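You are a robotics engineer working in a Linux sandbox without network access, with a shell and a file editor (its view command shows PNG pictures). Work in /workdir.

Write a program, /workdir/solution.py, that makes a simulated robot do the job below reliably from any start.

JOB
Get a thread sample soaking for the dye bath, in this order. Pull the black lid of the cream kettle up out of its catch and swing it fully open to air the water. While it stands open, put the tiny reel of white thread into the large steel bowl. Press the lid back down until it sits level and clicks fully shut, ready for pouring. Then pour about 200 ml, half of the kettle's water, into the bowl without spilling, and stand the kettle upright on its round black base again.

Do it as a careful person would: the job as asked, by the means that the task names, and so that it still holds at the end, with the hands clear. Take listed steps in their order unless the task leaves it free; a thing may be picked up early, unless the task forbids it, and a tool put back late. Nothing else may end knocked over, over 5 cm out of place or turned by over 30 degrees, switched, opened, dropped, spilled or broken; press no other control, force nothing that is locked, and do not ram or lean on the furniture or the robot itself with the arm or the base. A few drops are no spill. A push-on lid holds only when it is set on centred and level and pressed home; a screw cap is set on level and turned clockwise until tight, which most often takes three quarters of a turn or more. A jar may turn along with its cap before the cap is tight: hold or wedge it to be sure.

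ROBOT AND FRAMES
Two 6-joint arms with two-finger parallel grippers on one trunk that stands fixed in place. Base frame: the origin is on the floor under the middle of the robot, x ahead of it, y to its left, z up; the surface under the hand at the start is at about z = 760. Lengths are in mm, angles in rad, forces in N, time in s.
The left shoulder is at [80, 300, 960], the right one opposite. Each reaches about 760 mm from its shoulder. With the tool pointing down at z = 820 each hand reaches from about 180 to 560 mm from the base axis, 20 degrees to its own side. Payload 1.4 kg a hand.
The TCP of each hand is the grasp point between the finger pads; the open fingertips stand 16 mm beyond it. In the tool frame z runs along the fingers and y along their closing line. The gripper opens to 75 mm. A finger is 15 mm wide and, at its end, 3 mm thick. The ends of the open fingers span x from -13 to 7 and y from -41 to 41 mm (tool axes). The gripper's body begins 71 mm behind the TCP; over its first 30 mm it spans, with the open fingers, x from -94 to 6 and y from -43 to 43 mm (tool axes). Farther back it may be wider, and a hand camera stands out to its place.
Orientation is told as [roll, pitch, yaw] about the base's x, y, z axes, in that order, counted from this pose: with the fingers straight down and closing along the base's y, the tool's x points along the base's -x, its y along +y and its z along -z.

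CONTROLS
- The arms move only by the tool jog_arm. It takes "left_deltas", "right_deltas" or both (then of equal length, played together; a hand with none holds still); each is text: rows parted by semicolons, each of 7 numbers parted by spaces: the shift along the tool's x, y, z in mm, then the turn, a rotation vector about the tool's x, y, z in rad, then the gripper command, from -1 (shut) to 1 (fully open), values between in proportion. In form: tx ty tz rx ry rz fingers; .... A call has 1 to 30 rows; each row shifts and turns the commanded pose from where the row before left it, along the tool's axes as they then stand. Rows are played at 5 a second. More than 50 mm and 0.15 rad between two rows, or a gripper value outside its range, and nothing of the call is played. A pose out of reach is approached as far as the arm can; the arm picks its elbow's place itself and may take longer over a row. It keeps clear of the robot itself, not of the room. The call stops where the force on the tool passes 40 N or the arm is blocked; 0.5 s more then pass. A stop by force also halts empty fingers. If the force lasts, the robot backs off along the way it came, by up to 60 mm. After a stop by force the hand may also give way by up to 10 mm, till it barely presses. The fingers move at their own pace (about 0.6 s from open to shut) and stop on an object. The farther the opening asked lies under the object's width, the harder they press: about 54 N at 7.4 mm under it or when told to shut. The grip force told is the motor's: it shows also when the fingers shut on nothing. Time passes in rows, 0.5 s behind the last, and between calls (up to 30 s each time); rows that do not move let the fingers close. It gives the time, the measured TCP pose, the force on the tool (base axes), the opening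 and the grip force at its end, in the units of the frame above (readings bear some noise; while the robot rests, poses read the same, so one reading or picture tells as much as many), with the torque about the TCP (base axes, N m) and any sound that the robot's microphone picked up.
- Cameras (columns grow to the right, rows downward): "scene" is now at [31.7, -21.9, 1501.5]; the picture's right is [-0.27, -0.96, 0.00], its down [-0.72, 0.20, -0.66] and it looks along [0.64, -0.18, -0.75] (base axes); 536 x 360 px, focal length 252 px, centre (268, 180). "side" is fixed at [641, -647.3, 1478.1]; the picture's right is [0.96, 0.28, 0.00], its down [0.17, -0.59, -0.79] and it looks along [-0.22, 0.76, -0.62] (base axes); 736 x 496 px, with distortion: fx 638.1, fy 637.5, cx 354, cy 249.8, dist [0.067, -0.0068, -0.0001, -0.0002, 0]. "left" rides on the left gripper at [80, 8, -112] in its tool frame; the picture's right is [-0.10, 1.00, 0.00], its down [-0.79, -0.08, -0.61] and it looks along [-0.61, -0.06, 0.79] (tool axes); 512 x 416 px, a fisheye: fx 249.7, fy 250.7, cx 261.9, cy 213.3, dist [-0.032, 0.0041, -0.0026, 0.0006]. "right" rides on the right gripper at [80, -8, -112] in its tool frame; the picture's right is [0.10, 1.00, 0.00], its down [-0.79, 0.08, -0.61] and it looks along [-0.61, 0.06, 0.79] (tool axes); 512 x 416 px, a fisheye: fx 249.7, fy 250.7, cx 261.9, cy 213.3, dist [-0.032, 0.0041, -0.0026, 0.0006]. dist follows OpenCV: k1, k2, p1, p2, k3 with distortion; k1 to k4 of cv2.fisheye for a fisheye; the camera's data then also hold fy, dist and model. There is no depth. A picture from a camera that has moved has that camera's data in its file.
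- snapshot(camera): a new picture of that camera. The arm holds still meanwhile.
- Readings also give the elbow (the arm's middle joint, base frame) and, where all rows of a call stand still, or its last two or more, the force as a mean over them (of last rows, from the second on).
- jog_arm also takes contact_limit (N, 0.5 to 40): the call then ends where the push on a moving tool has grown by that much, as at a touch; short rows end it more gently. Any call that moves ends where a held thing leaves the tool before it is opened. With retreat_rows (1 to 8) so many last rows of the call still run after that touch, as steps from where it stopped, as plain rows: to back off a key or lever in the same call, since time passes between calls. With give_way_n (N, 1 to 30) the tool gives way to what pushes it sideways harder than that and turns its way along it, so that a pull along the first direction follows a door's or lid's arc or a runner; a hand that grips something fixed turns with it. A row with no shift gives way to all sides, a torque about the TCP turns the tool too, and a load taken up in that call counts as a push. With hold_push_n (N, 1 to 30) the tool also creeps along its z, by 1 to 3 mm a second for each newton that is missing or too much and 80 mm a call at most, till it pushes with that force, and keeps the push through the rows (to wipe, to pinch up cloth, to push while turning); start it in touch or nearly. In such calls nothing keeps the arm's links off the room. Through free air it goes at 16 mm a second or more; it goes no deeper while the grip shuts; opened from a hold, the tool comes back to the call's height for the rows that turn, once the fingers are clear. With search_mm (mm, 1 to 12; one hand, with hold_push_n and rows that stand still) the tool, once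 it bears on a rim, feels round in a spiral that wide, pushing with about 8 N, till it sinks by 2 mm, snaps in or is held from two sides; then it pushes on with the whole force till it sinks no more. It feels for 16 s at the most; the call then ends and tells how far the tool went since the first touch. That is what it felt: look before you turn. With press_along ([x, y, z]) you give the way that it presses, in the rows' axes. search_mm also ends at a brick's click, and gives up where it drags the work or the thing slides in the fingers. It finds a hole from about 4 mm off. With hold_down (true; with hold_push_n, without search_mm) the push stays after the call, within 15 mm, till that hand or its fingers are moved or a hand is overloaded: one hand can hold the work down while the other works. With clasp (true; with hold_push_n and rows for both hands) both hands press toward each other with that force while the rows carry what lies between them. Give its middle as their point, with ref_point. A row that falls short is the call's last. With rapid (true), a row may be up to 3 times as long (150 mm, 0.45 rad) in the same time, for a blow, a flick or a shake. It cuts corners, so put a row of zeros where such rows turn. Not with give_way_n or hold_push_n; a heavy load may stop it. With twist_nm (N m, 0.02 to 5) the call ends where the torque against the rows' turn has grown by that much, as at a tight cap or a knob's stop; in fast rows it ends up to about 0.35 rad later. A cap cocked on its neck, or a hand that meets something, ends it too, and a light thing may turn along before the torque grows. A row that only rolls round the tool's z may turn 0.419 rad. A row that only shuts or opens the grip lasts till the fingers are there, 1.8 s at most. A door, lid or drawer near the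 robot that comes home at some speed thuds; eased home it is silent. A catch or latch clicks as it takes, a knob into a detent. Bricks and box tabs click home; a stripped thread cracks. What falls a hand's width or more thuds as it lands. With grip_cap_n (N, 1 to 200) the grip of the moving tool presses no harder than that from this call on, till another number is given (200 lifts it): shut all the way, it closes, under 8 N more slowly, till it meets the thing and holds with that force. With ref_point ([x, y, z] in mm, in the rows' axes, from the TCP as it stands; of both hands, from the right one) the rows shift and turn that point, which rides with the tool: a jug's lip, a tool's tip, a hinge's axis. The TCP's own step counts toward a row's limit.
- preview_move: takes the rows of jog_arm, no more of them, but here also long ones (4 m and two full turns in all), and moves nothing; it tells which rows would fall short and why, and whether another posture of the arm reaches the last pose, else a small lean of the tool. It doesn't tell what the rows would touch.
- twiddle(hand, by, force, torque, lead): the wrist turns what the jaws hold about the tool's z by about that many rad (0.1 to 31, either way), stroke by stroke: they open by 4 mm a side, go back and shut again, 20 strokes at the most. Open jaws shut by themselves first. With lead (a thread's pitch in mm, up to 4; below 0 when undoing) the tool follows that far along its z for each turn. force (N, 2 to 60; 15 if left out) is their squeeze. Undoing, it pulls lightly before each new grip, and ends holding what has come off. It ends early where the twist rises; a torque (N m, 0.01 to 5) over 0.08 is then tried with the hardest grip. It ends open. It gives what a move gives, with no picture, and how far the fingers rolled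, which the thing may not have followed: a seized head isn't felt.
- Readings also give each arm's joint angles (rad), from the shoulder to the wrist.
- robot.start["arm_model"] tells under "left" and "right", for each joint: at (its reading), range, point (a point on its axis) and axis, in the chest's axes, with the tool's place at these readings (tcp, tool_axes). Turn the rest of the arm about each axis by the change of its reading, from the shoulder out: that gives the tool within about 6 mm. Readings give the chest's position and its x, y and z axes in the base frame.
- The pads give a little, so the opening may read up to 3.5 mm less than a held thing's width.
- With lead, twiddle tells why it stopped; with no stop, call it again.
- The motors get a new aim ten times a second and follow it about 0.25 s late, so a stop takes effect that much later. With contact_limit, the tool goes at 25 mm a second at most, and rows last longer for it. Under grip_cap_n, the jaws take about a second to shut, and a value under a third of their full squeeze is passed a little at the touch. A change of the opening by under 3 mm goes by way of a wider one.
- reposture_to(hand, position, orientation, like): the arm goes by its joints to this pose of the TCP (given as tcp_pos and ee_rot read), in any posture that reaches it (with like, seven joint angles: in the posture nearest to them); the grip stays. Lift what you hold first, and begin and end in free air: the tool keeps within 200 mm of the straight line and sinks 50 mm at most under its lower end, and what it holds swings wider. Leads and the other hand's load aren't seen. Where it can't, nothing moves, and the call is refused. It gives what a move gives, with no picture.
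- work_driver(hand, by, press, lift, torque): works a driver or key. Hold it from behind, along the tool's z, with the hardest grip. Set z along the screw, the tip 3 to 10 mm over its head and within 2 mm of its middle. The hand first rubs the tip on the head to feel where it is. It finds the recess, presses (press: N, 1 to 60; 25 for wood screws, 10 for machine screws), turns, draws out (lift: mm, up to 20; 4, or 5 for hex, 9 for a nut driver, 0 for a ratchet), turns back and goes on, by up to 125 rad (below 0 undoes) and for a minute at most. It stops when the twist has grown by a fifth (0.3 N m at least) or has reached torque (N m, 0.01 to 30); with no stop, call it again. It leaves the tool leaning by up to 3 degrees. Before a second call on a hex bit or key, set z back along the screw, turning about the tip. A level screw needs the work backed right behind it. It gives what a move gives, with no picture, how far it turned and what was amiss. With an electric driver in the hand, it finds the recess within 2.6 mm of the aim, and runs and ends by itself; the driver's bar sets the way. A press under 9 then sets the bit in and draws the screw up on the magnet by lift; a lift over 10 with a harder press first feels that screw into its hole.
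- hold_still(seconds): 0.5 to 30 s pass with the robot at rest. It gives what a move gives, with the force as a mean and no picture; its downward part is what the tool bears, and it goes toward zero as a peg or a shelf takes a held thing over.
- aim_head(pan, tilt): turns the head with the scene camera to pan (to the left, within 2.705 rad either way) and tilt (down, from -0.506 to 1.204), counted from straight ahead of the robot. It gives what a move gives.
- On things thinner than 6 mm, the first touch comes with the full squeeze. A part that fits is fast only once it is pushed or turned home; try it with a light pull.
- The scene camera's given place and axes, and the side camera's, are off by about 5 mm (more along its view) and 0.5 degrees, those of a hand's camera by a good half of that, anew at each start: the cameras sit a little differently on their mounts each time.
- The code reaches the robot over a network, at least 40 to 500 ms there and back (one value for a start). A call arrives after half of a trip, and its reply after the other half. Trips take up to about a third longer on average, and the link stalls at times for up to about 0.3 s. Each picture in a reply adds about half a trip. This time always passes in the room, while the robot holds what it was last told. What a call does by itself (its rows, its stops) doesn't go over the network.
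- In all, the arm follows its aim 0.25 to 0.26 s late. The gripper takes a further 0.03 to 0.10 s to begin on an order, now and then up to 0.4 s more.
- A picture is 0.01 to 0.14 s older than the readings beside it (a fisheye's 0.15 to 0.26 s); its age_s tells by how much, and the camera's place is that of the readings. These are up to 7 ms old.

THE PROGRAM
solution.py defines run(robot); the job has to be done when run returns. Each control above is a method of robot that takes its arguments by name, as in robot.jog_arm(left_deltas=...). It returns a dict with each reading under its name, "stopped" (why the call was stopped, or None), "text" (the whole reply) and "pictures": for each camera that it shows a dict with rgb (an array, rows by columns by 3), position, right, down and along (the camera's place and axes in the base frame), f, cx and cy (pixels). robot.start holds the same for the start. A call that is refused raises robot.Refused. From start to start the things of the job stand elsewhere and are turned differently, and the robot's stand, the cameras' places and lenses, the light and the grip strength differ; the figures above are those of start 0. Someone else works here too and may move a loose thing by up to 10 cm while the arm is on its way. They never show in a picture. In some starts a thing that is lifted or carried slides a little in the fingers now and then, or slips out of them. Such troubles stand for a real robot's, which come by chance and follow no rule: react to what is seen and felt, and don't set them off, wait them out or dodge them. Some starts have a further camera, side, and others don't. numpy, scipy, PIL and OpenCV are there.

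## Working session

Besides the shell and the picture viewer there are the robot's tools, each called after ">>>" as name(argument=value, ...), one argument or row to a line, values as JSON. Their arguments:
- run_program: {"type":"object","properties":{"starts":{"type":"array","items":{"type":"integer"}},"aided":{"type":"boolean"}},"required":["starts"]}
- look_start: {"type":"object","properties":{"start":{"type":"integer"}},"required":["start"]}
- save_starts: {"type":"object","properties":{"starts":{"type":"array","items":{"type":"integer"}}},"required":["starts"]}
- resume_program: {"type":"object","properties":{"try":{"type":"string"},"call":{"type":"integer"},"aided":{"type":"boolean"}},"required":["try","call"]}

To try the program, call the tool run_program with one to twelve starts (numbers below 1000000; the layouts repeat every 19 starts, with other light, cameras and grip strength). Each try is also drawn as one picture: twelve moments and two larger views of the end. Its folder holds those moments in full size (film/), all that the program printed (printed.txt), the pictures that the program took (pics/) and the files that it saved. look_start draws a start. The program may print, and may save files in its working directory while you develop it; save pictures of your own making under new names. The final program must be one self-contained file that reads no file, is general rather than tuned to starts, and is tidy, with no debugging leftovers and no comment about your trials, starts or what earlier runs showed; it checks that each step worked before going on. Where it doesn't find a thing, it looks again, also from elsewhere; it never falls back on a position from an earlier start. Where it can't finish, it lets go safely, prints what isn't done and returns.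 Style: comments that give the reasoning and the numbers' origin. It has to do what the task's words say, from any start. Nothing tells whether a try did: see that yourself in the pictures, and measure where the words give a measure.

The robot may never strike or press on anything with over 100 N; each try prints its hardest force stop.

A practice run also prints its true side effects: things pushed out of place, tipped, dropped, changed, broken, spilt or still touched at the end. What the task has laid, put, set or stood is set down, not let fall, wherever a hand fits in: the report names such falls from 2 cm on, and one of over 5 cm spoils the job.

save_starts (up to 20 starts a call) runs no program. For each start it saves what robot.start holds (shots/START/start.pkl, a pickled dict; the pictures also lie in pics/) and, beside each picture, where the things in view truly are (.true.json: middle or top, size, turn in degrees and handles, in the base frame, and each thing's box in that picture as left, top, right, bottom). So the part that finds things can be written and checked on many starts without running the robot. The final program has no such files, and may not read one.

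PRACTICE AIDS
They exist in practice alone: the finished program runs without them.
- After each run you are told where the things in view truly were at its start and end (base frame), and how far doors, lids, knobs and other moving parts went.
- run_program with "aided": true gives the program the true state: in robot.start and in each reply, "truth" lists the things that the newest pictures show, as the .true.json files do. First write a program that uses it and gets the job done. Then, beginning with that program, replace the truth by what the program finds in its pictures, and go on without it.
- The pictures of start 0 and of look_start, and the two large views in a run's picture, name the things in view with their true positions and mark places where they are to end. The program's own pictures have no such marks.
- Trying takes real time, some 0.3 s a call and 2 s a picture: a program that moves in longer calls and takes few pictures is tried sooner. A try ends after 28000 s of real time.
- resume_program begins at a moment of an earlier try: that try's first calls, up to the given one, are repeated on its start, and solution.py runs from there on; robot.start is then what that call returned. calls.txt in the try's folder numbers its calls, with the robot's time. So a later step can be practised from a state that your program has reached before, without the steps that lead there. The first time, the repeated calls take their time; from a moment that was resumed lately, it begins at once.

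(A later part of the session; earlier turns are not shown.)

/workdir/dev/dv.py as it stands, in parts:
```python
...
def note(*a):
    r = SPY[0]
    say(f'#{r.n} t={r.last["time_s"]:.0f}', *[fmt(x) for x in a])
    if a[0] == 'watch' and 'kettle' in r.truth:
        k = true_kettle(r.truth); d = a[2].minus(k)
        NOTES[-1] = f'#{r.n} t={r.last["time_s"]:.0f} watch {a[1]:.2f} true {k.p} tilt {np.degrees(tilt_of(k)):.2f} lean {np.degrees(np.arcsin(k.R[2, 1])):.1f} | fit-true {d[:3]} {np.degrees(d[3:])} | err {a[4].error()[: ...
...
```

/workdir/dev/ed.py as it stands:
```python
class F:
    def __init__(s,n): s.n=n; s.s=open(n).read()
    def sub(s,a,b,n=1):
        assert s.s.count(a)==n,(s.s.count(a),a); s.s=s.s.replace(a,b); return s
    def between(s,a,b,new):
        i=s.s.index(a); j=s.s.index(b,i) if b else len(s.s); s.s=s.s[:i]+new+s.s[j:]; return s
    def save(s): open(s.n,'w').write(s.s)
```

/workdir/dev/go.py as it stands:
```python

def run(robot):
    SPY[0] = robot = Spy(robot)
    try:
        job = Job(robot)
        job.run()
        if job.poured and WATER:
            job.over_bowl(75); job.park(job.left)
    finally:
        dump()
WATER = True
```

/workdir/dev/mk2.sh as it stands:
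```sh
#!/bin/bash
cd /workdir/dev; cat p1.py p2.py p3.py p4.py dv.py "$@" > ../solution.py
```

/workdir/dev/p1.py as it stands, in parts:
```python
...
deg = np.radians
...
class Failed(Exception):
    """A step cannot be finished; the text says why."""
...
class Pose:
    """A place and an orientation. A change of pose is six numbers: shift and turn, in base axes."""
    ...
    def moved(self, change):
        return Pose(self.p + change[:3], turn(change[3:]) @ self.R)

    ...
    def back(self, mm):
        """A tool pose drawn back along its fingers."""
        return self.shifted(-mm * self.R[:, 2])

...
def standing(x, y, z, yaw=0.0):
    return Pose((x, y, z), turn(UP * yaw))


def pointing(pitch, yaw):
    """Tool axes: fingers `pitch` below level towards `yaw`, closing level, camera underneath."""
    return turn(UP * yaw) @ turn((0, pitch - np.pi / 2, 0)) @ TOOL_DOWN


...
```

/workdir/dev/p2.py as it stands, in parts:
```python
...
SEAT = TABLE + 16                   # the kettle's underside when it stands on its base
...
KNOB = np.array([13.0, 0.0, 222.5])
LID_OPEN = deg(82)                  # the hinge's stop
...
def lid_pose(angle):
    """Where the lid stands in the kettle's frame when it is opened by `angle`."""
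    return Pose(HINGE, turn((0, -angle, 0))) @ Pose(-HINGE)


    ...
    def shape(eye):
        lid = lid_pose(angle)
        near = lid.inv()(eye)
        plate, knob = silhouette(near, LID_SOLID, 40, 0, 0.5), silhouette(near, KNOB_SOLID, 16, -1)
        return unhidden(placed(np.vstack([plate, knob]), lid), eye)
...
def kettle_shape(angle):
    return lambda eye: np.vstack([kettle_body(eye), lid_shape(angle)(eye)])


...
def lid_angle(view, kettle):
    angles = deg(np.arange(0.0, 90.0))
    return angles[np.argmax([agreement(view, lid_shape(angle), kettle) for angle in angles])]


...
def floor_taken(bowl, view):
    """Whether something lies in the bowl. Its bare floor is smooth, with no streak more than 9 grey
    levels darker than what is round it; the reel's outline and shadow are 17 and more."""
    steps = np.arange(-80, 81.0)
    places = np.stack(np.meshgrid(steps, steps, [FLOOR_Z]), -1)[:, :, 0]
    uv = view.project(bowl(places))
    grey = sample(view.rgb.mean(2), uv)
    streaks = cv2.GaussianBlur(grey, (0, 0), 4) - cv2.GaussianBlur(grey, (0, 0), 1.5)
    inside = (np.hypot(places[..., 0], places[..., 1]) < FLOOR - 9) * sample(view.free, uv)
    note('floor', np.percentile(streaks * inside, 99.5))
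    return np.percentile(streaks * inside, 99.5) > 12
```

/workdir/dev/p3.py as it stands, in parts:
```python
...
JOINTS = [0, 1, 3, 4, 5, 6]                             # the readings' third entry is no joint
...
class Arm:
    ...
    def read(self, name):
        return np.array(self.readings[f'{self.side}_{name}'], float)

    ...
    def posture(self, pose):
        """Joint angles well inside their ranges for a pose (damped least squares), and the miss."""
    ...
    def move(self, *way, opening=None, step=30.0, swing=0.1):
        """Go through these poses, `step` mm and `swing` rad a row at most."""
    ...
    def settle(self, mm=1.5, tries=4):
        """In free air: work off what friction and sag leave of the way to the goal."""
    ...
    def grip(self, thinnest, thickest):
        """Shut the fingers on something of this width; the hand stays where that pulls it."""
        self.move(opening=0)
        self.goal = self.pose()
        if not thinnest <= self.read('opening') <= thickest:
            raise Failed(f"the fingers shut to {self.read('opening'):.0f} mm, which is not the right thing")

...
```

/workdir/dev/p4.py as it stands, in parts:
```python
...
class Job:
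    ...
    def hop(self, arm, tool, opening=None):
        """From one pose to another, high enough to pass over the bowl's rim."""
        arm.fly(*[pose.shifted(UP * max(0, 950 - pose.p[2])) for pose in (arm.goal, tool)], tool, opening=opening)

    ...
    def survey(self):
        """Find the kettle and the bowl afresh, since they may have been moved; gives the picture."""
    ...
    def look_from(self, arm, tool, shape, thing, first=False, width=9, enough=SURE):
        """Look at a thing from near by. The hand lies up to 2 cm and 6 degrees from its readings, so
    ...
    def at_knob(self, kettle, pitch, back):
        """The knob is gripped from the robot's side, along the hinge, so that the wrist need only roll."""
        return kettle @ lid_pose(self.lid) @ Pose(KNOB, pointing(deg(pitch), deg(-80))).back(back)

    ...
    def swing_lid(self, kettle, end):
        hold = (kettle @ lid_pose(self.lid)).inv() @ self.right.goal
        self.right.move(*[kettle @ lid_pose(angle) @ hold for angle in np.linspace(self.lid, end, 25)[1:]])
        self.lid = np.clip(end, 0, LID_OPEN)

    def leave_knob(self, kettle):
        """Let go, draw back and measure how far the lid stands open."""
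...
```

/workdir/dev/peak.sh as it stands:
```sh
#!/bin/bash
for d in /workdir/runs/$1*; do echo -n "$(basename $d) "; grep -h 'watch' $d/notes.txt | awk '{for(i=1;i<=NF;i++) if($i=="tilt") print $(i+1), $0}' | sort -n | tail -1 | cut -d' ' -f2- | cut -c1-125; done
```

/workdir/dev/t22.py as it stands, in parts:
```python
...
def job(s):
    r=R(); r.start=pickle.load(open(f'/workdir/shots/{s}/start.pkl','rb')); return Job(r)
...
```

>>> run_program(
  starts=[3,6,7,8,9],
  aided=true,
)

```text
start 3: the program ran to its end; ended at 239 s after 177 calls; force stops 0; side effects: none; picture: runs/023_start3/film.png
truly, at the start (base frame, mm): kettle lid middle [611.0, -143.0, 975.0], turned to -0.0 degrees (shut 0.0, open 82.0); thread spool middle [394.0, 193.0, 781.0], turned 99.0 degrees; dye bowl middle [654.0, 111.0, 822.0], turned -171.0 degrees; kettle middle [610.0, -171.0, 874.0], turned -90.0 degrees; kettle switch middle [513.0, -195.0, 798.0], turned to 0.0 degrees (shut 0.0, open 14.0); kettle plug middle [590.0, -380.0, 781.0], turned -90.0 degrees; kettle base cord middle [619.0, -268.0, 769.0]; kettle base middle [610.0, -140.0, 771.0], turned -90.0 degrees; ball winder core middle [790.0, -180.0, 807.0], turned -90.0 degrees; taut yarn hank middle [726.0, 600.0, 813.0], turned -90.0 degrees
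truly, at the end (base frame, mm): kettle lid middle [609.0, -144.0, 975.0], turned to -0.0 degrees (shut 0.0, open 82.0); thread spool middle [688.0, 109.0, 778.0], turned -67.0 degrees; dye bowl middle [654.0, 111.0, 822.0], turned -171.0 degrees; kettle middle [609.0, -172.0, 874.0], turned -89.0 degrees; kettle plug middle [590.0, -380.0, 781.0], turned -90.0 degrees; kettle switch middle [513.0, -198.0, 798.0], turned to 0.0 degrees (shut 0.0, open 14.0); kettle base cord middle [619.0, -268.0, 769.0]
truly, parts that move: kettle lid turns from 0 (shut) to 82 (open) degrees: -0 at the start, -0 to 82 on the way, -0 at the end; kettle switch turns from 0 (shut) to 14 (open) degrees: 0 at the start, 0 to 0 on the way, 0 at the end; ball winder crank turns from 0 (shut) to 360 (open) degrees: 0 at the start, 0 to 0 on the way, 0 at the end; ball winder chuck turns from 0 (shut) to 360 (open) degrees: 0 at the start, 0 to 0 on the way, 0 at the end
done

start 6: the program ran to its end; ended at 147 s after 82 calls; force stops 0; side effects: none; picture: runs/023_start6/film.png
truly, at the start (base frame, mm): kettle lid middle [561.0, -193.0, 975.0], turned to -0.0 degrees (shut 0.0, open 82.0); thread spool middle [413.0, 156.0, 781.0], turned 133.0 degrees; dye bowl middle [603.0, 82.0, 822.0], turned 83.0 degrees; kettle middle [560.0, -221.0, 874.0], turned -90.0 degrees; kettle switch middle [463.0, -245.0, 798.0], turned to 0.0 degrees (shut 0.0, open 14.0); kettle base cord middle [569.0, -318.0, 769.0]; kettle plug middle [540.0, -430.0, 781.0], turned -90.0 degrees; kettle base middle [560.0, -190.0, 771.0], turned -90.0 degrees; ball winder core middle [740.0, -230.0, 807.0], turned -90.0 degrees; taut yarn hank middle [676.0, 550.0, 813.0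], turned -90.0 degrees; ball winder core middle [800.0, -310.0, 807.0], turned -90.0 degrees
truly, at the end (base frame, mm): kettle lid middle [576.0, -246.0, 1032.0], turned to 82.0 degrees (shut 0.0, open 82.0); thread spool middle [413.0, 156.0, 781.0], turned 133.0 degrees; dye bowl middle [603.0, 82.0, 822.0], turned 83.0 degrees; kettle middle [570.0, -225.0, 874.0], turned -75.0 degrees; kettle plug middle [540.0, -430.0, 781.0], turned -90.0 degrees; kettle switch middle [482.0, -272.0, 798.0], turned to 0.0 degrees (shut 0.0, open 14.0); kettle base cord middle [569.0, -318.0, 769.0]; taut yarn hank middle [676.0, 550.0, 813.0], turned -90.0 degrees; kettle base middle [561.0, -190.0, 771.0], turned -90.0 degrees
truly, parts that move: kettle lid turns from 0 (shut) to 82 (open) degrees: -0 at the start, -0 to 82 on the way, 82 at the end; kettle switch turns from 0 (shut) to 14 (open) degrees: 0 at the start, 0 to 0 on the way, 0 at the end; ball winder crank turns from 0 (shut) to 360 (open) degrees: 0 at the start, 0 to 0 on the way, 0 at the end; ball winder chuck turns from 0 (shut) to 360 (open) degrees: 0 at the start, 0 to 0 on the way, 0 at the end
open the lid: stopped in row 24 (right hand): the held thing left the tool; the commanded pose is now the measured one
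open the lid: a pose is out of reach
open the lid: a pose is out of reach
open the lid: a pose is out of reach
open the lid: a pose is out of reach
open the lid: a pose is out of reach
not done: open the lid, put the reel into the bowl, shut the lid, pour and stand the kettle back

start 7: the program ran to its end; ended at 237 s after 169 calls; force stops 0; side effects: none; picture: runs/023_start7/film.png
truly, at the start (base frame, mm): kettle lid middle [611.0, -143.0, 975.0], turned to -0.0 degrees (shut 0.0, open 82.0); thread spool middle [454.0, 37.0, 781.0], turned -80.0 degrees; dye bowl middle [637.0, 129.0, 822.0], turned 172.0 degrees; kettle middle [610.0, -171.0, 874.0], turned -90.0 degrees; kettle switch middle [513.0, -195.0, 798.0], turned to 0.0 degrees (shut 0.0, open 14.0); kettle plug middle [590.0, -380.0, 781.0], turned -90.0 degrees; kettle base cord middle [619.0, -268.0, 769.0]; kettle base middle [610.0, -140.0, 771.0], turned -90.0 degrees; ball winder core middle [790.0, -180.0, 807.0], turned -90.0 degrees; ball winder crank middle [710.0, -620.0, 823.0], turned to 0.0 degrees (shut 0.0, open 360.0)
truly, at the end (base frame, mm): kettle lid middle [612.0, -145.0, 975.0], turned to -0.0 degrees (shut 0.0, open 82.0); thread spool middle [671.0, 112.0, 778.0], turned 121.0 degrees; dye bowl middle [637.0, 129.0, 822.0], turned 172.0 degrees; kettle middle [613.0, -173.0, 874.0], turned -88.0 degrees; kettle plug middle [590.0, -380.0, 781.0], turned -90.0 degrees; kettle switch middle [517.0, -201.0, 798.0], turned to 0.0 degrees (shut 0.0, open 14.0); kettle base cord middle [619.0, -268.0, 769.0]
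truly, parts that move: kettle lid turns from 0 (shut) to 82 (open) degrees: -0 at the start, -0 to 82 on the way, -0 at the end; kettle switch turns from 0 (shut) to 14 (open) degrees: 0 at the start, 0 to 0 on the way, 0 at the end; ball winder crank turns from 0 (shut) to 360 (open) degrees: 0 at the start, 0 to 0 on the way, 0 at the end; ball winder chuck turns from 0 (shut) to 360 (open) degrees: 0 at the start, 0 to 0 on the way, 0 at the end
done

start 8: the program ran to its end; ended at 256 s after 189 calls; force stops 0; side effects: none; picture: runs/023_start8/film.png
truly, at the start (base frame, mm): kettle lid middle [611.0, -143.0, 975.0], turned to -0.0 degrees (shut 0.0, open 82.0); thread spool middle [418.0, 323.0, 781.0], turned -120.0 degrees; dye bowl middle [630.0, 120.0, 822.0], turned -90.0 degrees; kettle middle [610.0, -171.0, 874.0], turned -90.0 degrees; kettle switch middle [513.0, -195.0, 798.0], turned to 0.0 degrees (shut 0.0, open 14.0); kettle plug middle [590.0, -380.0, 781.0], turned -90.0 degrees; kettle base cord middle [619.0, -268.0, 769.0]; kettle base middle [610.0, -140.0, 771.0], turned -90.0 degrees; ball winder core middle [790.0, -180.0, 807.0], turned -90.0 degrees; ball winder crank middle [710.0, -620.0, 823.0], turned to 0.0 degrees (shut 0.0, open 360.0); taut yarn hank middle [726.0, 600.0, 813.0], turned -90.0 degrees
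truly, at the end (base frame, mm): kettle lid middle [612.0, -145.0, 975.0], turned to -0.0 degrees (shut 0.0, open 82.0); thread spool middle [660.0, 125.0, 778.0], turned 127.0 degrees; dye bowl middle [630.0, 120.0, 822.0], turned -90.0 degrees; kettle middle [610.0, -173.0, 874.0], turned -92.0 degrees; kettle plug middle [590.0, -380.0, 781.0], turned -90.0 degrees; kettle switch middle [513.0, -194.0, 798.0], turned to 0.0 degrees (shut 0.0, open 14.0); kettle base cord middle [619.0, -268.0, 769.0]
truly, parts that move: kettle lid turns from 0 (shut) to 82 (open) degrees: -0 at the start, -0 to 82 on the way, -0 at the end; kettle switch turns from 0 (shut) to 14 (open) degrees: 0 at the start, 0 to 0 on the way, 0 at the end; ball winder crank turns from 0 (shut) to 360 (open) degrees: 0 at the start, 0 to 0 on the way, 0 at the end; ball winder chuck turns from 0 (shut) to 360 (open) degrees: 0 at the start, 0 to 0 on the way, 0 at the end; spool winder run key slides from 0 (shut) to 2 (open) mm: -0 at the start, -0 to -0 on the way, -0 at the end
put the reel into the bowl: the thing is not where it was
done

start 9: the program ran to its end; ended at 237 s after 171 calls; force stops 0; side effects: none; picture: runs/023_start9/film.png
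truly, at the start (base frame, mm): kettle lid middle [561.0, -143.0, 975.0], turned to -0.0 degrees (shut 0.0, open 82.0); thread spool middle [412.0, 257.0, 781.0], turned 84.0 degrees; dye bowl middle [580.0, 120.0, 822.0], turned -90.0 degrees; kettle middle [560.0, -171.0, 874.0], turned -90.0 degrees; kettle switch middle [463.0, -195.0, 798.0], turned to 0.0 degrees (shut 0.0, open 14.0); kettle plug middle [540.0, -380.0, 781.0], turned -90.0 degrees; kettle base cord middle [569.0, -268.0, 769.0]; kettle base middle [560.0, -140.0, 771.0], turned -90.0 degrees; ball winder core middle [740.0, -180.0, 807.0], turned -90.0 degrees; ball winder core middle [800.0, -260.0, 807.0], turned -90.0 degrees; ball winder crank middle [660.0, -620.0, 823.0], turned to 0.0 degrees (shut 0.0, open 360.0); taut yarn hank middle [676.0, 600.0, 813.0], turned -90.0 degrees
truly, at the end (base frame, mm): kettle lid middle [563.0, -145.0, 975.0], turned to -0.0 degrees (shut 0.0, open 82.0); thread spool middle [616.0, 123.0, 778.0], turned -37.0 degrees; dye bowl middle [580.0, 120.0, 822.0], turned -90.0 degrees; kettle middle [564.0, -173.0, 874.0], turned -88.0 degrees; kettle plug middle [540.0, -380.0, 781.0], turned -90.0 degrees; kettle switch middle [468.0, -201.0, 798.0], turned to 0.0 degrees (shut 0.0, open 14.0); kettle base cord middle [569.0, -268.0, 769.0]; ball winder crank middle [660.0, -620.0, 823.0], turned to 0.0 degrees (shut 0.0, open 360.0); taut yarn hank middle [676.0, 600.0, 813.0], turned -90.0 degrees
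truly, parts that move: kettle lid turns from 0 (shut) to 82 (open) degrees: -0 at the start, -0 to 82 on the way, -0 at the end; kettle switch turns from 0 (shut) to 14 (open) degrees: 0 at the start, 0 to 0 on the way, 0 at the end; ball winder crank turns from 0 (shut) to 360 (open) degrees: 0 at the start, 0 to 0 on the way, 0 at the end; ball winder chuck turns from 0 (shut) to 360 (open) degrees: 0 at the start, 0 to 0 on the way, 0 at the end
done
```

```bash
cd /workdir/dev; ./peak.sh 023 | cut -c1-130; grep -v -E 'watch|survey|kettle_round|bowl_shape' ../runs/023_start6/notes.txt | cut -c1-260 | head -24; grep -h -E 'reel\?|TROUBLE|floor|pitch|short|reel_shape' ../runs/023_start8/notes.txt | awk '!/fit/ || $4>0.5 || NR>16' | cut -c1-120 | grep -v 'fit #30' | head -12; grep -h -E 'floor|down' ../runs/023*/notes.txt | cut -c1-150
```

```text
023_start3 #135 t=184 watch 0.70 true [ 643.3 -155.9  968.6] tilt 82.23 lean -1.3 | fit-true [-10.   -8.9   1.3] [-0.6  0.1 -0.8] 
023_start6 023_start7 #129 t=189 watch 0.68 true [ 627.3 -138.7  966.8] tilt 82.02 lean 0.7 | fit-true [ 4.9 -0.1  2.6] [-1.3 -0.3
023_start8 #146 t=200 watch 0.71 true [ 607.9 -148.   970.1] tilt 82.30 lean -0.5 | fit-true [-2.1 -0.5  1.4] [-0.8  0.2 -1.2] | e
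023_start9 #128 t=180 watch 0.70 true [ 579.8 -150.6  967.7] tilt 82.72 lean -0.2 | fit-true [-9.2 -1.   0.9] [-0.7  0.5 -0.3] | e
      fit #6 kettle_body 0.96 [-1.1  0.4  0.2] [-0.   0.1  0.2]
      fit #6 kettle_body 0.62 [2.8 4.4 4.8] [ 0.2 -0.2 -1.7]
      fit #8 kettle_body 0.93 [34.1 16.8 32.2] [ 4.4 -4.9  0.1]
#8 t=15 lid 0.00
      fit #11 kettle_shape 0.83 [-3.8 -5.6 -3.9] [-0.3  0.3  0.1]
   !! 18 30.9 stopped in row 24 (right hand): the held thing left the tool; the commanded pose is now the measured one ['heard: click', 'stopped in row 24 (right hand): the held thing left the tool; the commanded pose is now the measured one']
#18 t=31 TROUBLE open the lid stopped in row 24 (right hand): the held thing left the tool; the commanded pose is now the measured one
      fit #23 kettle_body 0.93 [-0.9  0.3  0. ] [-0.   0.1  0.4]
      fit #23 kettle_body 0.64 [-0.3 -0.3 -0.3] [-0.  -0.  -1.7]
      fit #25 kettle_body 0.94 [33.6 14.2 32.9] [ 3.8 -4.9  0.5]
#25 t=45 lid 0.00
      fit #28 kettle_shape 0.81 [-4.7 -4.9 -4.7] [-0.2  0.3  0. ]
   !! 37 63.1 None ['right hand out of reach, approached as far as the arm can: row 7 (row 7: joint 4 at its end (1 is at the shoulder); short by 15.0 mm and 0.017 rad)']
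#37 t=63 TROUBLE open the lid a pose is out of reach
      fit #41 kettle_body 0.93 [-0.5  0.2  0.5] [ 0.   0.  -0.4]
      fit #41 kettle_body 0.64 [-0.4 -0.3 -0.6] [-0.   0.  -1.8]
      fit #45 kettle_body 0.85 [ -3.4 -13.3   6. ] [-1.9 -2.6  1.4]
#45 t=78 lid 80.00
      fit #48 kettle_shape 0.7 [12.1  1.1  8.9] [ 1.1 -1.8 -1.9]
   !! 55 95.2 None ['right hand out of reach, approached as far as the arm can: row 8 (row 8: joint 4 at its end (1 is at the shoulder); short by 9.0 mm and 0.017 rad)']
#55 t=95 TROUBLE open the lid a pose is out of reach
      fit #59 kettle_body 0.93 [-0.9  0.3  0.4] [-0.   0.1  1. ]
      fit #59 kettle_body 0.63 [-0.3 -0.4 -0.3] [-0.  -0.  -1.7]
      fit #63 kettle_body 0.82 [ -4.8 -13.1   3.5] [-1.9 -2.   1.6]
#30 t=49 reel? [426. 322. 790.] 0.77 <[440.8 326.  786.8] [ 0.4  0.  -0.2]>
      fit #33 reel_shape 0.75 [-9.5  1.3 -2.8] [0.4 0.3 0.2]
      fit #36 reel_shape 0.31 [-14.2  12.4  -4.6] [0.4 1.  0.2]
#36 t=58 TROUBLE put the reel into the bowl the thing is not where it was
      fit #44 reel_shape 0.74 [-5.9  9.4 -0.5] [ 1.1 -0.4  2. ]
      fit #44 reel_shape 0.4 [3.  5.1 3. ] [ 0.2 -0.4  0.1]
      fit #44 reel_shape 0.35 [3.2 3.4 1.7] [ 0.2 -0.3 -8. ]
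      fit #44 reel_shape 0.54 [-5.2  4.3  0.1] [0.  0.2 7. ]
      fit #44 reel_shape 0.4 [-1.   2.9 -1.4] [ 0.2  0.2 -7.7]
      fit #44 reel_shape 0.24 [-10.6  23.   -7.4] [ 0.9  0.4 -0.2]
      fit #44 reel_shape 0.36 [16.1 12.4  4.2] [  0.6  -0.7 -23.7]
      fit #44 reel_shape 0.25 [ 0.3  6.8 -1.6] [ 0.4 -0.   5.7]
#57 t=83 down [left [699.  116.6 799.4] err [ 1.  -1.1  0.9] [0.  0.  0.2] lag [ 1.7 -0.8 -5.8] [-0.2  0.1  0.1] F [-13.7   5.1   2. ] op 24.3]
#63 t=91 floor 20.13
#46 t=75 down [left [671.7 146.3 797. ] err [-1.4 -1.4 -0.9] [-0.5 -0.   0. ] lag [ 1.5  0.2 -4.5] [-0.1 -0.1  0. ] F [-7.9  2.9  0.5] op 24.4]
#52 t=82 floor 14.83
#64 t=98 down [left [672.9 124.7 816.7] err [ 0.2  1.  -0.2] [ 0.   0.1 -0. ] lag [-1.   3.1 -6.4] [0.3 0.8 0.2] F [-5.5  1.2  1.2] op 24.2]
#70 t=104 floor 20.06
#48 t=76 down [left [608.7 135.4 792.2] err [-0.2  1.2 -0.8] [ 0.   0.1 -0.1] lag [ 3.4  2.6 -3.2] [ 0.3 -0.  -0.1] F [-6.6  2.1  0.6] op 25.2]
#54 t=83 floor 22.42
```

```bash
cd /workdir/dev; sed -n '8,21p' ../runs/023_start6/calls.txt | tr '\n' ';'; ls ../runs/023_start6/film; cat > t24.py <<'E'
exec(open('t22.py').read().split("if __name__")[0])
rng=np.random.default_rng(0)
for yaw in (-80,-90,-100,-110):
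  for pitch in (30,20):
    worst={}
    for x in (510,560,610):
      for y in (-90,-190):
        for t in range(4):
            J=job(0); k=standing(x,y,SEAT,np.pi/2+deg(rng.choice([-8,8]))); k=k.moved(np.r_[rng.choice([-25,25],3),deg(rng.choice([-4,4],2)),0])
            for lid,p,b in ((0,pitch+5,130),(0,pitch,3),(40,pitch,3),(86,pitch,3),(86,pitch,113),(82,pitch+5,130)):
                pose=k@lid_pose(deg(lid))@Pose(KNOB,pointing(deg(p),deg(yaw))).back(b)
                q,miss=J.right.posture(pose); J.right.readings['right_joint angles']=q
                lo,hi=np.array(J.robot.start['arm_model']['right']['range'])[JOINTS].T; m=np.minimum(q[JOINTS]-lo,hi-q[JOINTS])-miss/200
                worst[x]=np.minimum(worst.get(x,9),m)
    print(yaw,pitch,*[(x,w[2:]) for x,w in worst.items()])
E
python t24.py
```

```text
8 15.5 s snapshot;9 17.4 s jog_arm;10 18.2 s jog_arm;11 18.3 s snapshot;12 20.6 s jog_arm;13 21.4 s jog_arm;14 22.2 s jog_arm;15 23.1 s jog_arm;16 23.9 s jog_arm;17 25.4 s jog_arm;18 30.9 s jog_arm;19 32.1 s jog_arm;20 33.6 s jog_arm;21 37.6 s jog_arm;00_0s.png
01_9s.png
02_31s.png
03_39s.png
04_50s.png
05_68s.png
06_83s.png
07_100s.png
08_109s.png
09_124s.png
10_141s.png
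11_147s.png
-80 30 (510, array([-0.42, -0.42, -0.03, -0.1 ])) (560, array([ 0.24, -0.4 , -0.11, -0.3 ])) (610, array([ 0.24, -0.4 , -0.11, -0.3 ]))
-80 20 (510, array([-0.23, -0.36,  0.04, -0.19])) (560, array([-0.24, -0.36,  0.33, -0.03])) (610, array([ 0.17, -0.18,  0.47,  0.28]))
-90 30 (510, array([-0.02,  0.34,  0.23,  0.4 ])) (560, array([0.56, 0.22, 0.25, 0.4 ])) (610, array([0.4 , 0.15, 0.31, 0.44]))
-90 20 (510, array([0.17, 0.45, 0.45, 0.49])) (560, array([0.25, 0.16, 0.39, 0.42])) (610, array([0.51, 0.46, 0.46, 0.51]))
-100 30 (510, array([0.25, 0.19, 0.25, 0.54])) (560, array([0.37, 0.48, 0.2 , 0.45])) (610, array([-0.51, -0.96, -0.15,  0.29]))
-100 20 (510, array([0.26, 0.61, 0.42, 0.46])) (560, array([0.46, 0.37, 0.29, 0.46])) (610, array([0.7 , 0.63, 0.54, 0.43]))
-110 30 (510, array([ 0.13, -0.32,  0.21,  0.4 ])) (560, array([ 0.24, -0.21,  0.22,  0.41])) (610, array([-0.24, -0.69,  0.09,  0.45]))
-110 20 (510, array([0.4 , 0.36, 0.39, 0.43])) (560, array([0.66, 0.42, 0.44, 0.51])) (610, array([-0.11, -0.56, -0.18,  0.33]))
```

```bash
cd /workdir/dev; ./show.py 023_start6 11 28 --full --H=420; python - <<'E'
import cv2,numpy as np
a=cv2.imread('/tmp/a.png'); b=cv2.imread('/workdir/runs/023_start6/film/02_31s.png'); print(b.shape)
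h,w=b.shape[:2]; b=cv2.resize(b[int(.15*h):int(.65*h),int(.5*w):int(.9*w)],(504,420),interpolation=cv2.INTER_CUBIC)
cv2.imwrite('/tmp/a.png',np.hstack([a[:420,:1040],b]))
E
```

```text
(400, 640, 3)
```

View /tmp/a.png

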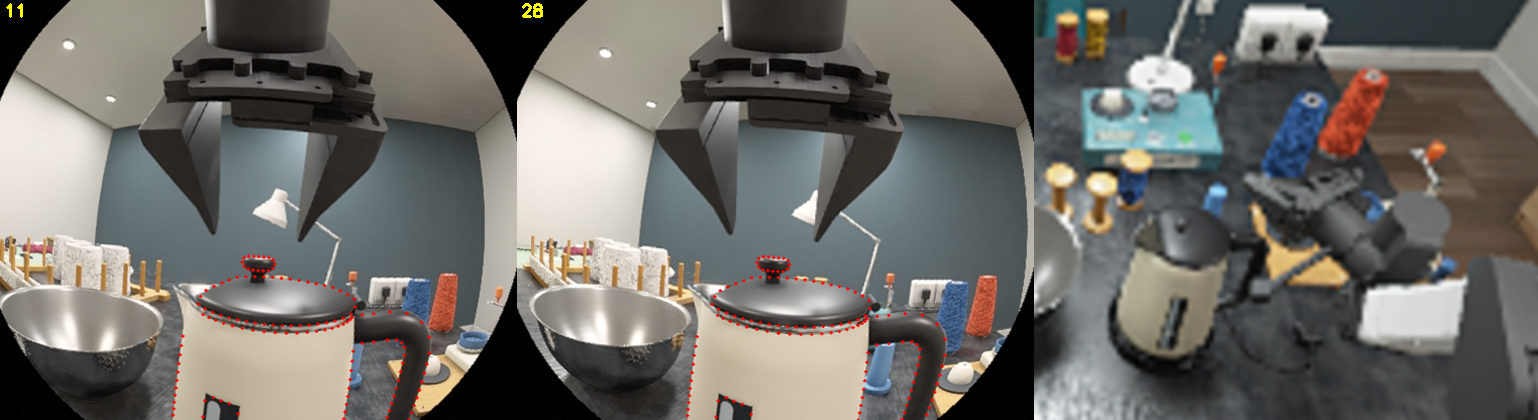

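```bash
cd /workdir/dev; python - <<'E'
from ed import F
f=F('p4.py')
f.between('    def at_knob','    def swing_lid','''    def at_knob(self, kettle, back):
        """The knob is gripped from the robot's side, about along the hinge, so that the wrist need only
        roll; the slight slant keeps its bend in range once it has rolled."""
        return kettle @ lid_pose(self.lid) @ Pose(KNOB, pointing(deg(25 + back / 20), deg(-97))).back(back)

    def see_lid(self, tool, kettle, first=False):
        """Measure how far the lid stands open; gives the kettle as it is seen from there."""
        kettle, view = self.look_from(self.right, tool, kettle_body, kettle, first)
        self.lid = lid_angle(view, kettle)
        note('lid', np.degrees(self.lid))
        return kettle

    def go_to_lid(self):
        self.survey()
        self.right.opening = 50
        return self.see_lid(self.at_knob(self.kettle, 130), self.kettle, True)

    def take_knob(self, kettle):
        arm = self.right
        kettle, _ = self.look_from(arm, self.at_knob(kettle, 55), kettle_shape(self.lid), kettle)
        arm.move(self.at_knob(kettle, 1), step=12)
        arm.settle()
        arm.grip(17, 26)                            # the knob is 23 mm wide
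        return kettle

''')
f.between('    def leave_knob','        if self.lid < deg(15)','''    def leave_knob(self, kettle):
        self.right.move(opening=50)
        self.right.move(self.right.goal.back(100), step=15)
        self.see_lid(self.right.goal, kettle)

    def open_lid(self):
        kettle = self.go_to_lid()
        if self.lid < LID_OPEN - deg(6):
            kettle = self.take_knob(kettle)
            self.swing_lid(kettle, LID_OPEN + deg(4))       # the wrist trails by some 3 degrees
            self.leave_knob(kettle)
        if self.lid < LID_OPEN - deg(6):
            raise Failed('the lid is not fully open')

    def shut_lid(self):
        arm, kettle = self.right, self.take_knob(self.go_to_lid())
''')
f.save()
E
./mk2.sh go.py; grep -E 'reel\?' ../runs/023_start8/notes.txt; ./show.py 023_start8 33 36 023_start7 52 168 --full --H=400
```

```text
#30 t=49 reel? [426. 322. 790.] 0.77 <[440.8 326.  786.8] [ 0.4  0.  -0.2]>
#44 t=70 reel? [417. 412. 790.] 0.74 <[422.1 426.4 781. ] [ 1.1 -0.5  2. ]>
```

View /tmp/a.png

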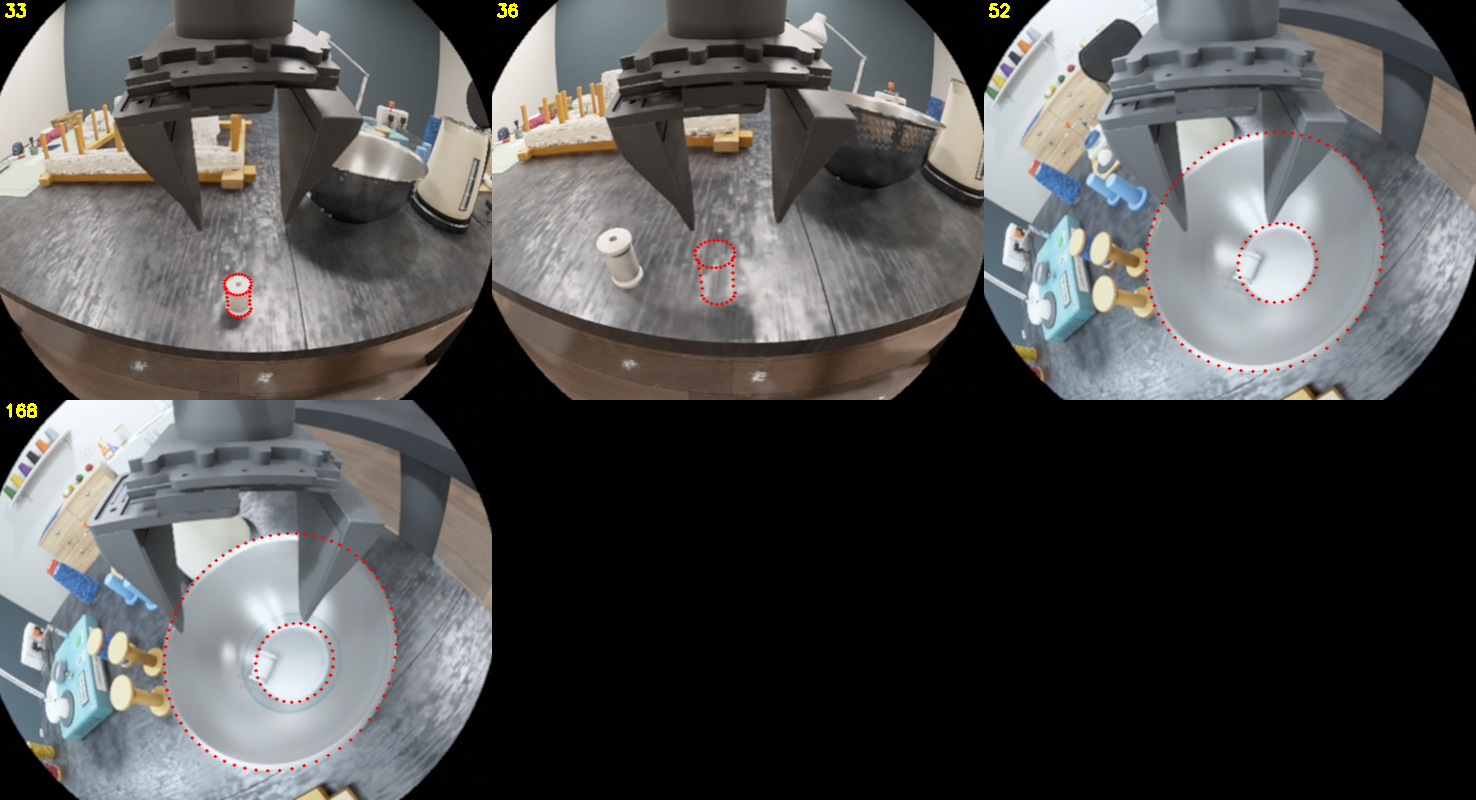

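```bash
cd /workdir/dev; python - <<'E'
from ed import F
F('p2.py').sub('99.5) > 12','99.5) > 10').sub('more than 9 grey','more than 7 grey').sub('are 17 and more','are 15 and more').save()
F('p4.py').sub('max(0, 950 - pose.p[2])','max(0, 970 - pose.p[2])').save()
E
./mk2.sh go.py
```

```text
(no output)
```

>>> run_program(
  starts=[6,10,11,12,13,14],
  aided=true,
)

```text
start 6: the program ran to its end; ended at 273 s after 186 calls; force stops 0; side effects: none; picture: runs/024_start6/film.png
truly, at the start (base frame, mm): kettle lid middle [561.0, -193.0, 975.0], turned to -0.0 degrees (shut 0.0, open 82.0); thread spool middle [413.0, 156.0, 781.0], turned 133.0 degrees; dye bowl middle [603.0, 82.0, 822.0], turned 83.0 degrees; kettle middle [560.0, -221.0, 874.0], turned -90.0 degrees; kettle switch middle [463.0, -245.0, 798.0], turned to 0.0 degrees (shut 0.0, open 14.0); kettle base cord middle [569.0, -318.0, 769.0]; kettle plug middle [540.0, -430.0, 781.0], turned -90.0 degrees; kettle base middle [560.0, -190.0, 771.0], turned -90.0 degrees; ball winder core middle [740.0, -230.0, 807.0], turned -90.0 degrees; taut yarn hank middle [676.0, 550.0, 813.0], turned -90.0 degrees; ball winder core middle [800.0, -310.0, 807.0], turned -90.0 degrees
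truly, at the end (base frame, mm): kettle lid middle [562.0, -194.0, 975.0], turned to -0.0 degrees (shut 0.0, open 82.0); thread spool middle [638.0, 86.0, 778.0], turned 117.0 degrees; dye bowl middle [603.0, 82.0, 822.0], turned 83.0 degrees; kettle middle [564.0, -222.0, 874.0], turned -84.0 degrees; kettle plug middle [540.0, -430.0, 781.0], turned -90.0 degrees; kettle switch middle [471.0, -256.0, 798.0], turned to 0.0 degrees (shut 0.0, open 14.0); kettle base cord middle [569.0, -318.0, 769.0]; taut yarn hank middle [676.0, 550.0, 813.0], turned -90.0 degrees; kettle base middle [560.0, -190.0, 771.0], turned -90.0 degrees; ball winder crank middle [660.0, -670.0, 823.0], turned to 0.0 degrees (shut 0.0, open 360.0)
truly, parts that move: kettle lid turns from 0 (shut) to 82 (open) degrees: -0 at the start, -0 to 82 on the way, -0 at the end; kettle switch turns from 0 (shut) to 14 (open) degrees: 0 at the start, 0 to 0 on the way, 0 at the end; ball winder crank turns from 0 (shut) to 360 (open) degrees: 0 at the start, 0 to 0 on the way, 0 at the end; ball winder chuck turns from 0 (shut) to 360 (open) degrees: 0 at the start, 0 to 0 on the way, 0 at the end
put the reel into the bowl: the thing is not where it was
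done

start 10: the program ran to its end; ended at 266 s after 175 calls; force stops 0; side effects: none; picture: runs/024_start10/film.png
truly, at the start (base frame, mm): kettle lid middle [561.0, -143.0, 975.0], turned to -0.0 degrees (shut 0.0, open 82.0); thread spool middle [387.0, 154.0, 781.0], turned -9.0 degrees; dye bowl middle [571.0, 110.0, 822.0], turned -96.0 degrees; kettle middle [560.0, -171.0, 874.0], turned -90.0 degrees; kettle switch middle [463.0, -195.0, 798.0], turned to 0.0 degrees (shut 0.0, open 14.0); kettle plug middle [540.0, -380.0, 781.0], turned -90.0 degrees; kettle base cord middle [569.0, -268.0, 769.0]; kettle base middle [560.0, -140.0, 771.0], turned -90.0 degrees; ball winder core middle [740.0, -180.0, 807.0], turned -90.0 degrees; ball winder core middle [800.0, -260.0, 807.0], turned -90.0 degrees; ball winder crank middle [660.0, -620.0, 823.0], turned to 0.0 degrees (shut 0.0, open 360.0); taut yarn hank middle [676.0, 600.0, 813.0], turned -90.0 degrees
truly, at the end (base frame, mm): kettle lid middle [559.0, -144.0, 975.0], turned to -0.0 degrees (shut 0.0, open 82.0); thread spool middle [596.0, 114.0, 778.0], turned -45.0 degrees; dye bowl middle [571.0, 110.0, 822.0], turned -96.0 degrees; kettle middle [561.0, -172.0, 874.0], turned -86.0 degrees; kettle plug middle [540.0, -380.0, 781.0], turned -90.0 degrees; kettle switch middle [467.0, -203.0, 798.0], turned to 0.0 degrees (shut 0.0, open 14.0); kettle base cord middle [569.0, -268.0, 769.0]; taut yarn hank middle [676.0, 600.0, 813.0], turned -90.0 degrees; ball winder crank middle [660.0, -620.0, 823.0], turned to 0.0 degrees (shut 0.0, open 360.0)
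truly, parts that move: kettle lid turns from 0 (shut) to 82 (open) degrees: -0 at the start, -0 to 82 on the way, -0 at the end; kettle switch turns from 0 (shut) to 14 (open) degrees: 0 at the start, 0 to 0 on the way, 0 at the end; ball winder crank turns from 0 (shut) to 360 (open) degrees: 0 at the start, 0 to 0 on the way, 0 at the end; ball winder chuck turns from 0 (shut) to 360 (open) degrees: 0 at the start, 0 to 0 on the way, 0 at the end
open the lid: a pose is out of reach
done

start 11: the program ran to its end; ended at 288 s after 184 calls; force stops 0; side effects: none; picture: runs/024_start11/film.png
truly, at the start (base frame, mm): kettle lid middle [561.0, -143.0, 975.0], turned to -0.0 degrees (shut 0.0, open 82.0); thread spool middle [405.0, 132.0, 781.0], turned 65.0 degrees; dye bowl middle [580.0, 120.0, 822.0], turned -90.0 degrees; kettle middle [560.0, -171.0, 874.0], turned -90.0 degrees; kettle base top [560.0, -140.0, 777.0], turned 0.0 degrees; kettle switch middle [463.0, -195.0, 798.0], turned to 0.0 degrees (shut 0.0, open 14.0); kettle plug middle [540.0, -380.0, 781.0], turned -90.0 degrees; kettle base cord middle [569.0, -268.0, 769.0]; kettle base middle [560.0, -140.0, 771.0], turned -90.0 degrees; ball winder core middle [740.0, -180.0, 807.0], turned -90.0 degrees; ball winder core middle [800.0, -260.0, 807.0], turned -90.0 degrees; ball winder crank middle [660.0, -620.0, 823.0], turned to 0.0 degrees (shut 0.0, open 360.0); taut yarn hank middle [676.0, 600.0, 813.0], turned -90.0 degrees
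truly, at the end (base frame, mm): kettle lid middle [560.0, -145.0, 975.0], turned to -0.0 degrees (shut 0.0, open 82.0); thread spool middle [614.0, 130.0, 778.0], turned -38.0 degrees; dye bowl middle [580.0, 120.0, 822.0], turned -90.0 degrees; kettle middle [560.0, -173.0, 874.0], turned -90.0 degrees; kettle base top [560.0, -140.0, 777.0], turned 0.0 degrees; kettle plug middle [540.0, -380.0, 781.0], turned -90.0 degrees; kettle switch middle [463.0, -197.0, 798.0], turned to 0.0 degrees (shut 0.0, open 14.0); kettle base cord middle [569.0, -268.0, 769.0]; ball winder crank middle [660.0, -620.0, 823.0], turned to 0.0 degrees (shut 0.0, open 360.0); taut yarn hank middle [676.0, 600.0, 813.0], turned -90.0 degrees
truly, parts that move: kettle lid turns from 0 (shut) to 82 (open) degrees: -0 at the start, -0 to 82 on the way, -0 at the end; kettle switch turns from 0 (shut) to 14 (open) degrees: 0 at the start, 0 to 0 on the way, 0 at the end; ball winder crank turns from 0 (shut) to 360 (open) degrees: 0 at the start, 0 to 0 on the way, 0 at the end; ball winder chuck turns from 0 (shut) to 360 (open) degrees: 0 at the start, 0 to 0 on the way, 0 at the end
put the reel into the bowl: the thing is not where it was
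done

start 12: the program ran to its end; ended at 329 s after 212 calls; force stops 0; side effects: none; picture: runs/024_start12/film.png
truly, at the start (base frame, mm): kettle lid middle [561.0, -143.0, 975.0], turned to -0.0 degrees (shut 0.0, open 82.0); thread spool middle [412.0, 253.0, 781.0], turned 74.0 degrees; dye bowl middle [590.0, 125.0, 822.0], turned 174.0 degrees; kettle middle [560.0, -171.0, 874.0], turned -90.0 degrees; kettle switch middle [463.0, -195.0, 798.0], turned to 0.0 degrees (shut 0.0, open 14.0); kettle plug middle [540.0, -380.0, 781.0], turned -90.0 degrees; kettle base cord middle [569.0, -268.0, 769.0]; kettle base middle [560.0, -140.0, 771.0], turned -90.0 degrees; ball winder core middle [740.0, -180.0, 807.0], turned -90.0 degrees; ball winder core middle [800.0, -260.0, 807.0], turned -90.0 degrees; taut yarn hank middle [676.0, 600.0, 813.0], turned -90.0 degrees; ball winder crank middle [660.0, -620.0, 823.0], turned to 0.0 degrees (shut 0.0, open 360.0)
truly, at the end (base frame, mm): kettle lid middle [561.0, -146.0, 975.0], turned to -0.0 degrees (shut 0.0, open 82.0); thread spool middle [621.0, 131.0, 778.0], turned -43.0 degrees; dye bowl middle [590.0, 125.0, 822.0], turned 174.0 degrees; kettle middle [561.0, -174.0, 874.0], turned -90.0 degrees; kettle plug middle [540.0, -380.0, 781.0], turned -90.0 degrees; kettle switch middle [464.0, -198.0, 798.0], turned to 0.0 degrees (shut 0.0, open 14.0); kettle base cord middle [569.0, -267.0, 769.0]; ball winder crank middle [660.0, -620.0, 823.0], turned to 0.0 degrees (shut 0.0, open 360.0); taut yarn hank middle [676.0, 600.0, 813.0], turned -90.0 degrees
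truly, parts that move: kettle lid turns from 0 (shut) to 82 (open) degrees: -0 at the start, -0 to 82 on the way, -0 at the end; kettle switch turns from 0 (shut) to 14 (open) degrees: 0 at the start, 0 to 0 on the way, 0 at the end; ball winder crank turns from 0 (shut) to 360 (open) degrees: 0 at the start, 0 to 0 on the way, 0 at the end; ball winder chuck turns from 0 (shut) to 360 (open) degrees: 0 at the start, 0 to 0 on the way, 0 at the end
open the lid: the lid is not fully open
open the lid: the lid is not fully open
done

start 13: the program ran to its end; ended at 264 s after 171 calls; force stops 0; side effects: none; picture: runs/024_start13/film.png
truly, at the start (base frame, mm): kettle lid middle [561.0, -143.0, 975.0], turned to -0.0 degrees (shut 0.0, open 82.0); thread spool middle [390.0, 99.0, 781.0], turned 139.0 degrees; dye bowl middle [571.0, 143.0, 822.0], turned 178.0 degrees; kettle middle [560.0, -171.0, 874.0], turned -90.0 degrees; kettle switch middle [463.0, -195.0, 798.0], turned to 0.0 degrees (shut 0.0, open 14.0); kettle plug middle [540.0, -380.0, 781.0], turned -90.0 degrees; kettle base cord middle [569.0, -268.0, 769.0]; kettle base middle [560.0, -140.0, 771.0], turned -90.0 degrees; ball winder core middle [740.0, -180.0, 807.0], turned -90.0 degrees; ball winder core middle [800.0, -260.0, 807.0], turned -90.0 degrees; taut yarn hank middle [676.0, 600.0, 813.0], turned -90.0 degrees; ball winder crank middle [660.0, -620.0, 823.0], turned to 0.0 degrees (shut 0.0, open 360.0)
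truly, at the end (base frame, mm): kettle lid middle [562.0, -146.0, 975.0], turned to -0.0 degrees (shut 0.0, open 82.0); thread spool middle [602.0, 153.0, 778.0], turned -37.0 degrees; dye bowl middle [571.0, 143.0, 822.0], turned 178.0 degrees; kettle middle [561.0, -174.0, 874.0], turned -90.0 degrees; kettle plug middle [540.0, -380.0, 781.0], turned -90.0 degrees; kettle switch middle [465.0, -198.0, 798.0], turned to 0.0 degrees (shut 0.0, open 14.0); kettle base cord middle [569.0, -268.0, 769.0]; ball winder crank middle [660.0, -620.0, 823.0], turned to 0.0 degrees (shut 0.0, open 360.0); taut yarn hank middle [676.0, 600.0, 813.0], turned -90.0 degrees
truly, parts that move: kettle lid turns from 0 (shut) to 82 (open) degrees: -0 at the start, -0 to 82 on the way, -0 at the end; kettle switch turns from 0 (shut) to 14 (open) degrees: 0 at the start, 0 to 0 on the way, 0 at the end; ball winder crank turns from 0 (shut) to 360 (open) degrees: 0 at the start, 0 to 0 on the way, 0 at the end; ball winder chuck turns from 0 (shut) to 360 (open) degrees: 0 at the start, 0 to 0 on the way, 0 at the end; spool winder run key slides from 0 (shut) to 2 (open) mm: -0 at the start, -0 to -0 on the way, -0 at the end
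done

start 14: the program ran to its end; ended at 350 s after 193 calls; force stops 0; side effects: none; picture: runs/024_start14/film.png
truly, at the start (base frame, mm): kettle lid middle [611.0, -93.0, 975.0], turned to -0.0 degrees (shut 0.0, open 82.0); thread spool middle [439.0, 192.0, 781.0], turned 16.0 degrees; dye bowl middle [630.0, 170.0, 822.0], turned -90.0 degrees; kettle middle [610.0, -121.0, 874.0], turned -90.0 degrees; kettle switch middle [513.0, -145.0, 798.0], turned to 0.0 degrees (shut 0.0, open 14.0); kettle plug middle [590.0, -330.0, 781.0], turned -90.0 degrees; kettle base cord middle [619.0, -218.0, 769.0]; kettle base middle [610.0, -90.0, 771.0], turned -90.0 degrees; ball winder crank middle [710.0, -570.0, 823.0], turned to 0.0 degrees (shut 0.0, open 360.0); ball winder core middle [790.0, -130.0, 807.0], turned -90.0 degrees
truly, at the end (base frame, mm): kettle lid middle [615.0, -96.0, 975.0], turned to -0.0 degrees (shut 0.0, open 82.0); thread spool middle [650.0, 176.0, 778.0], turned -36.0 degrees; dye bowl middle [630.0, 170.0, 822.0], turned -90.0 degrees; kettle middle [613.0, -124.0, 874.0], turned -91.0 degrees; kettle plug middle [590.0, -330.0, 781.0], turned -90.0 degrees; kettle switch middle [516.0, -146.0, 798.0], turned to 0.0 degrees (shut 0.0, open 14.0); ball winder crank middle [710.0, -570.0, 823.0], turned to 0.0 degrees (shut 0.0, open 360.0); kettle base cord middle [619.0, -218.0, 769.0]
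truly, parts that move: kettle lid turns from 0 (shut) to 82 (open) degrees: -0 at the start, -0 to 82 on the way, -0 at the end; kettle switch turns from 0 (shut) to 14 (open) degrees: 0 at the start, 0 to 0 on the way, 0 at the end; ball winder crank turns from 0 (shut) to 360 (open) degrees: 0 at the start, 0 to 0 on the way, 0 at the end; ball winder chuck turns from 0 (shut) to 360 (open) degrees: 0 at the start, 0 to 0 on the way, 0 at the end
put the reel into the bowl: the thing is not where it was
done
```

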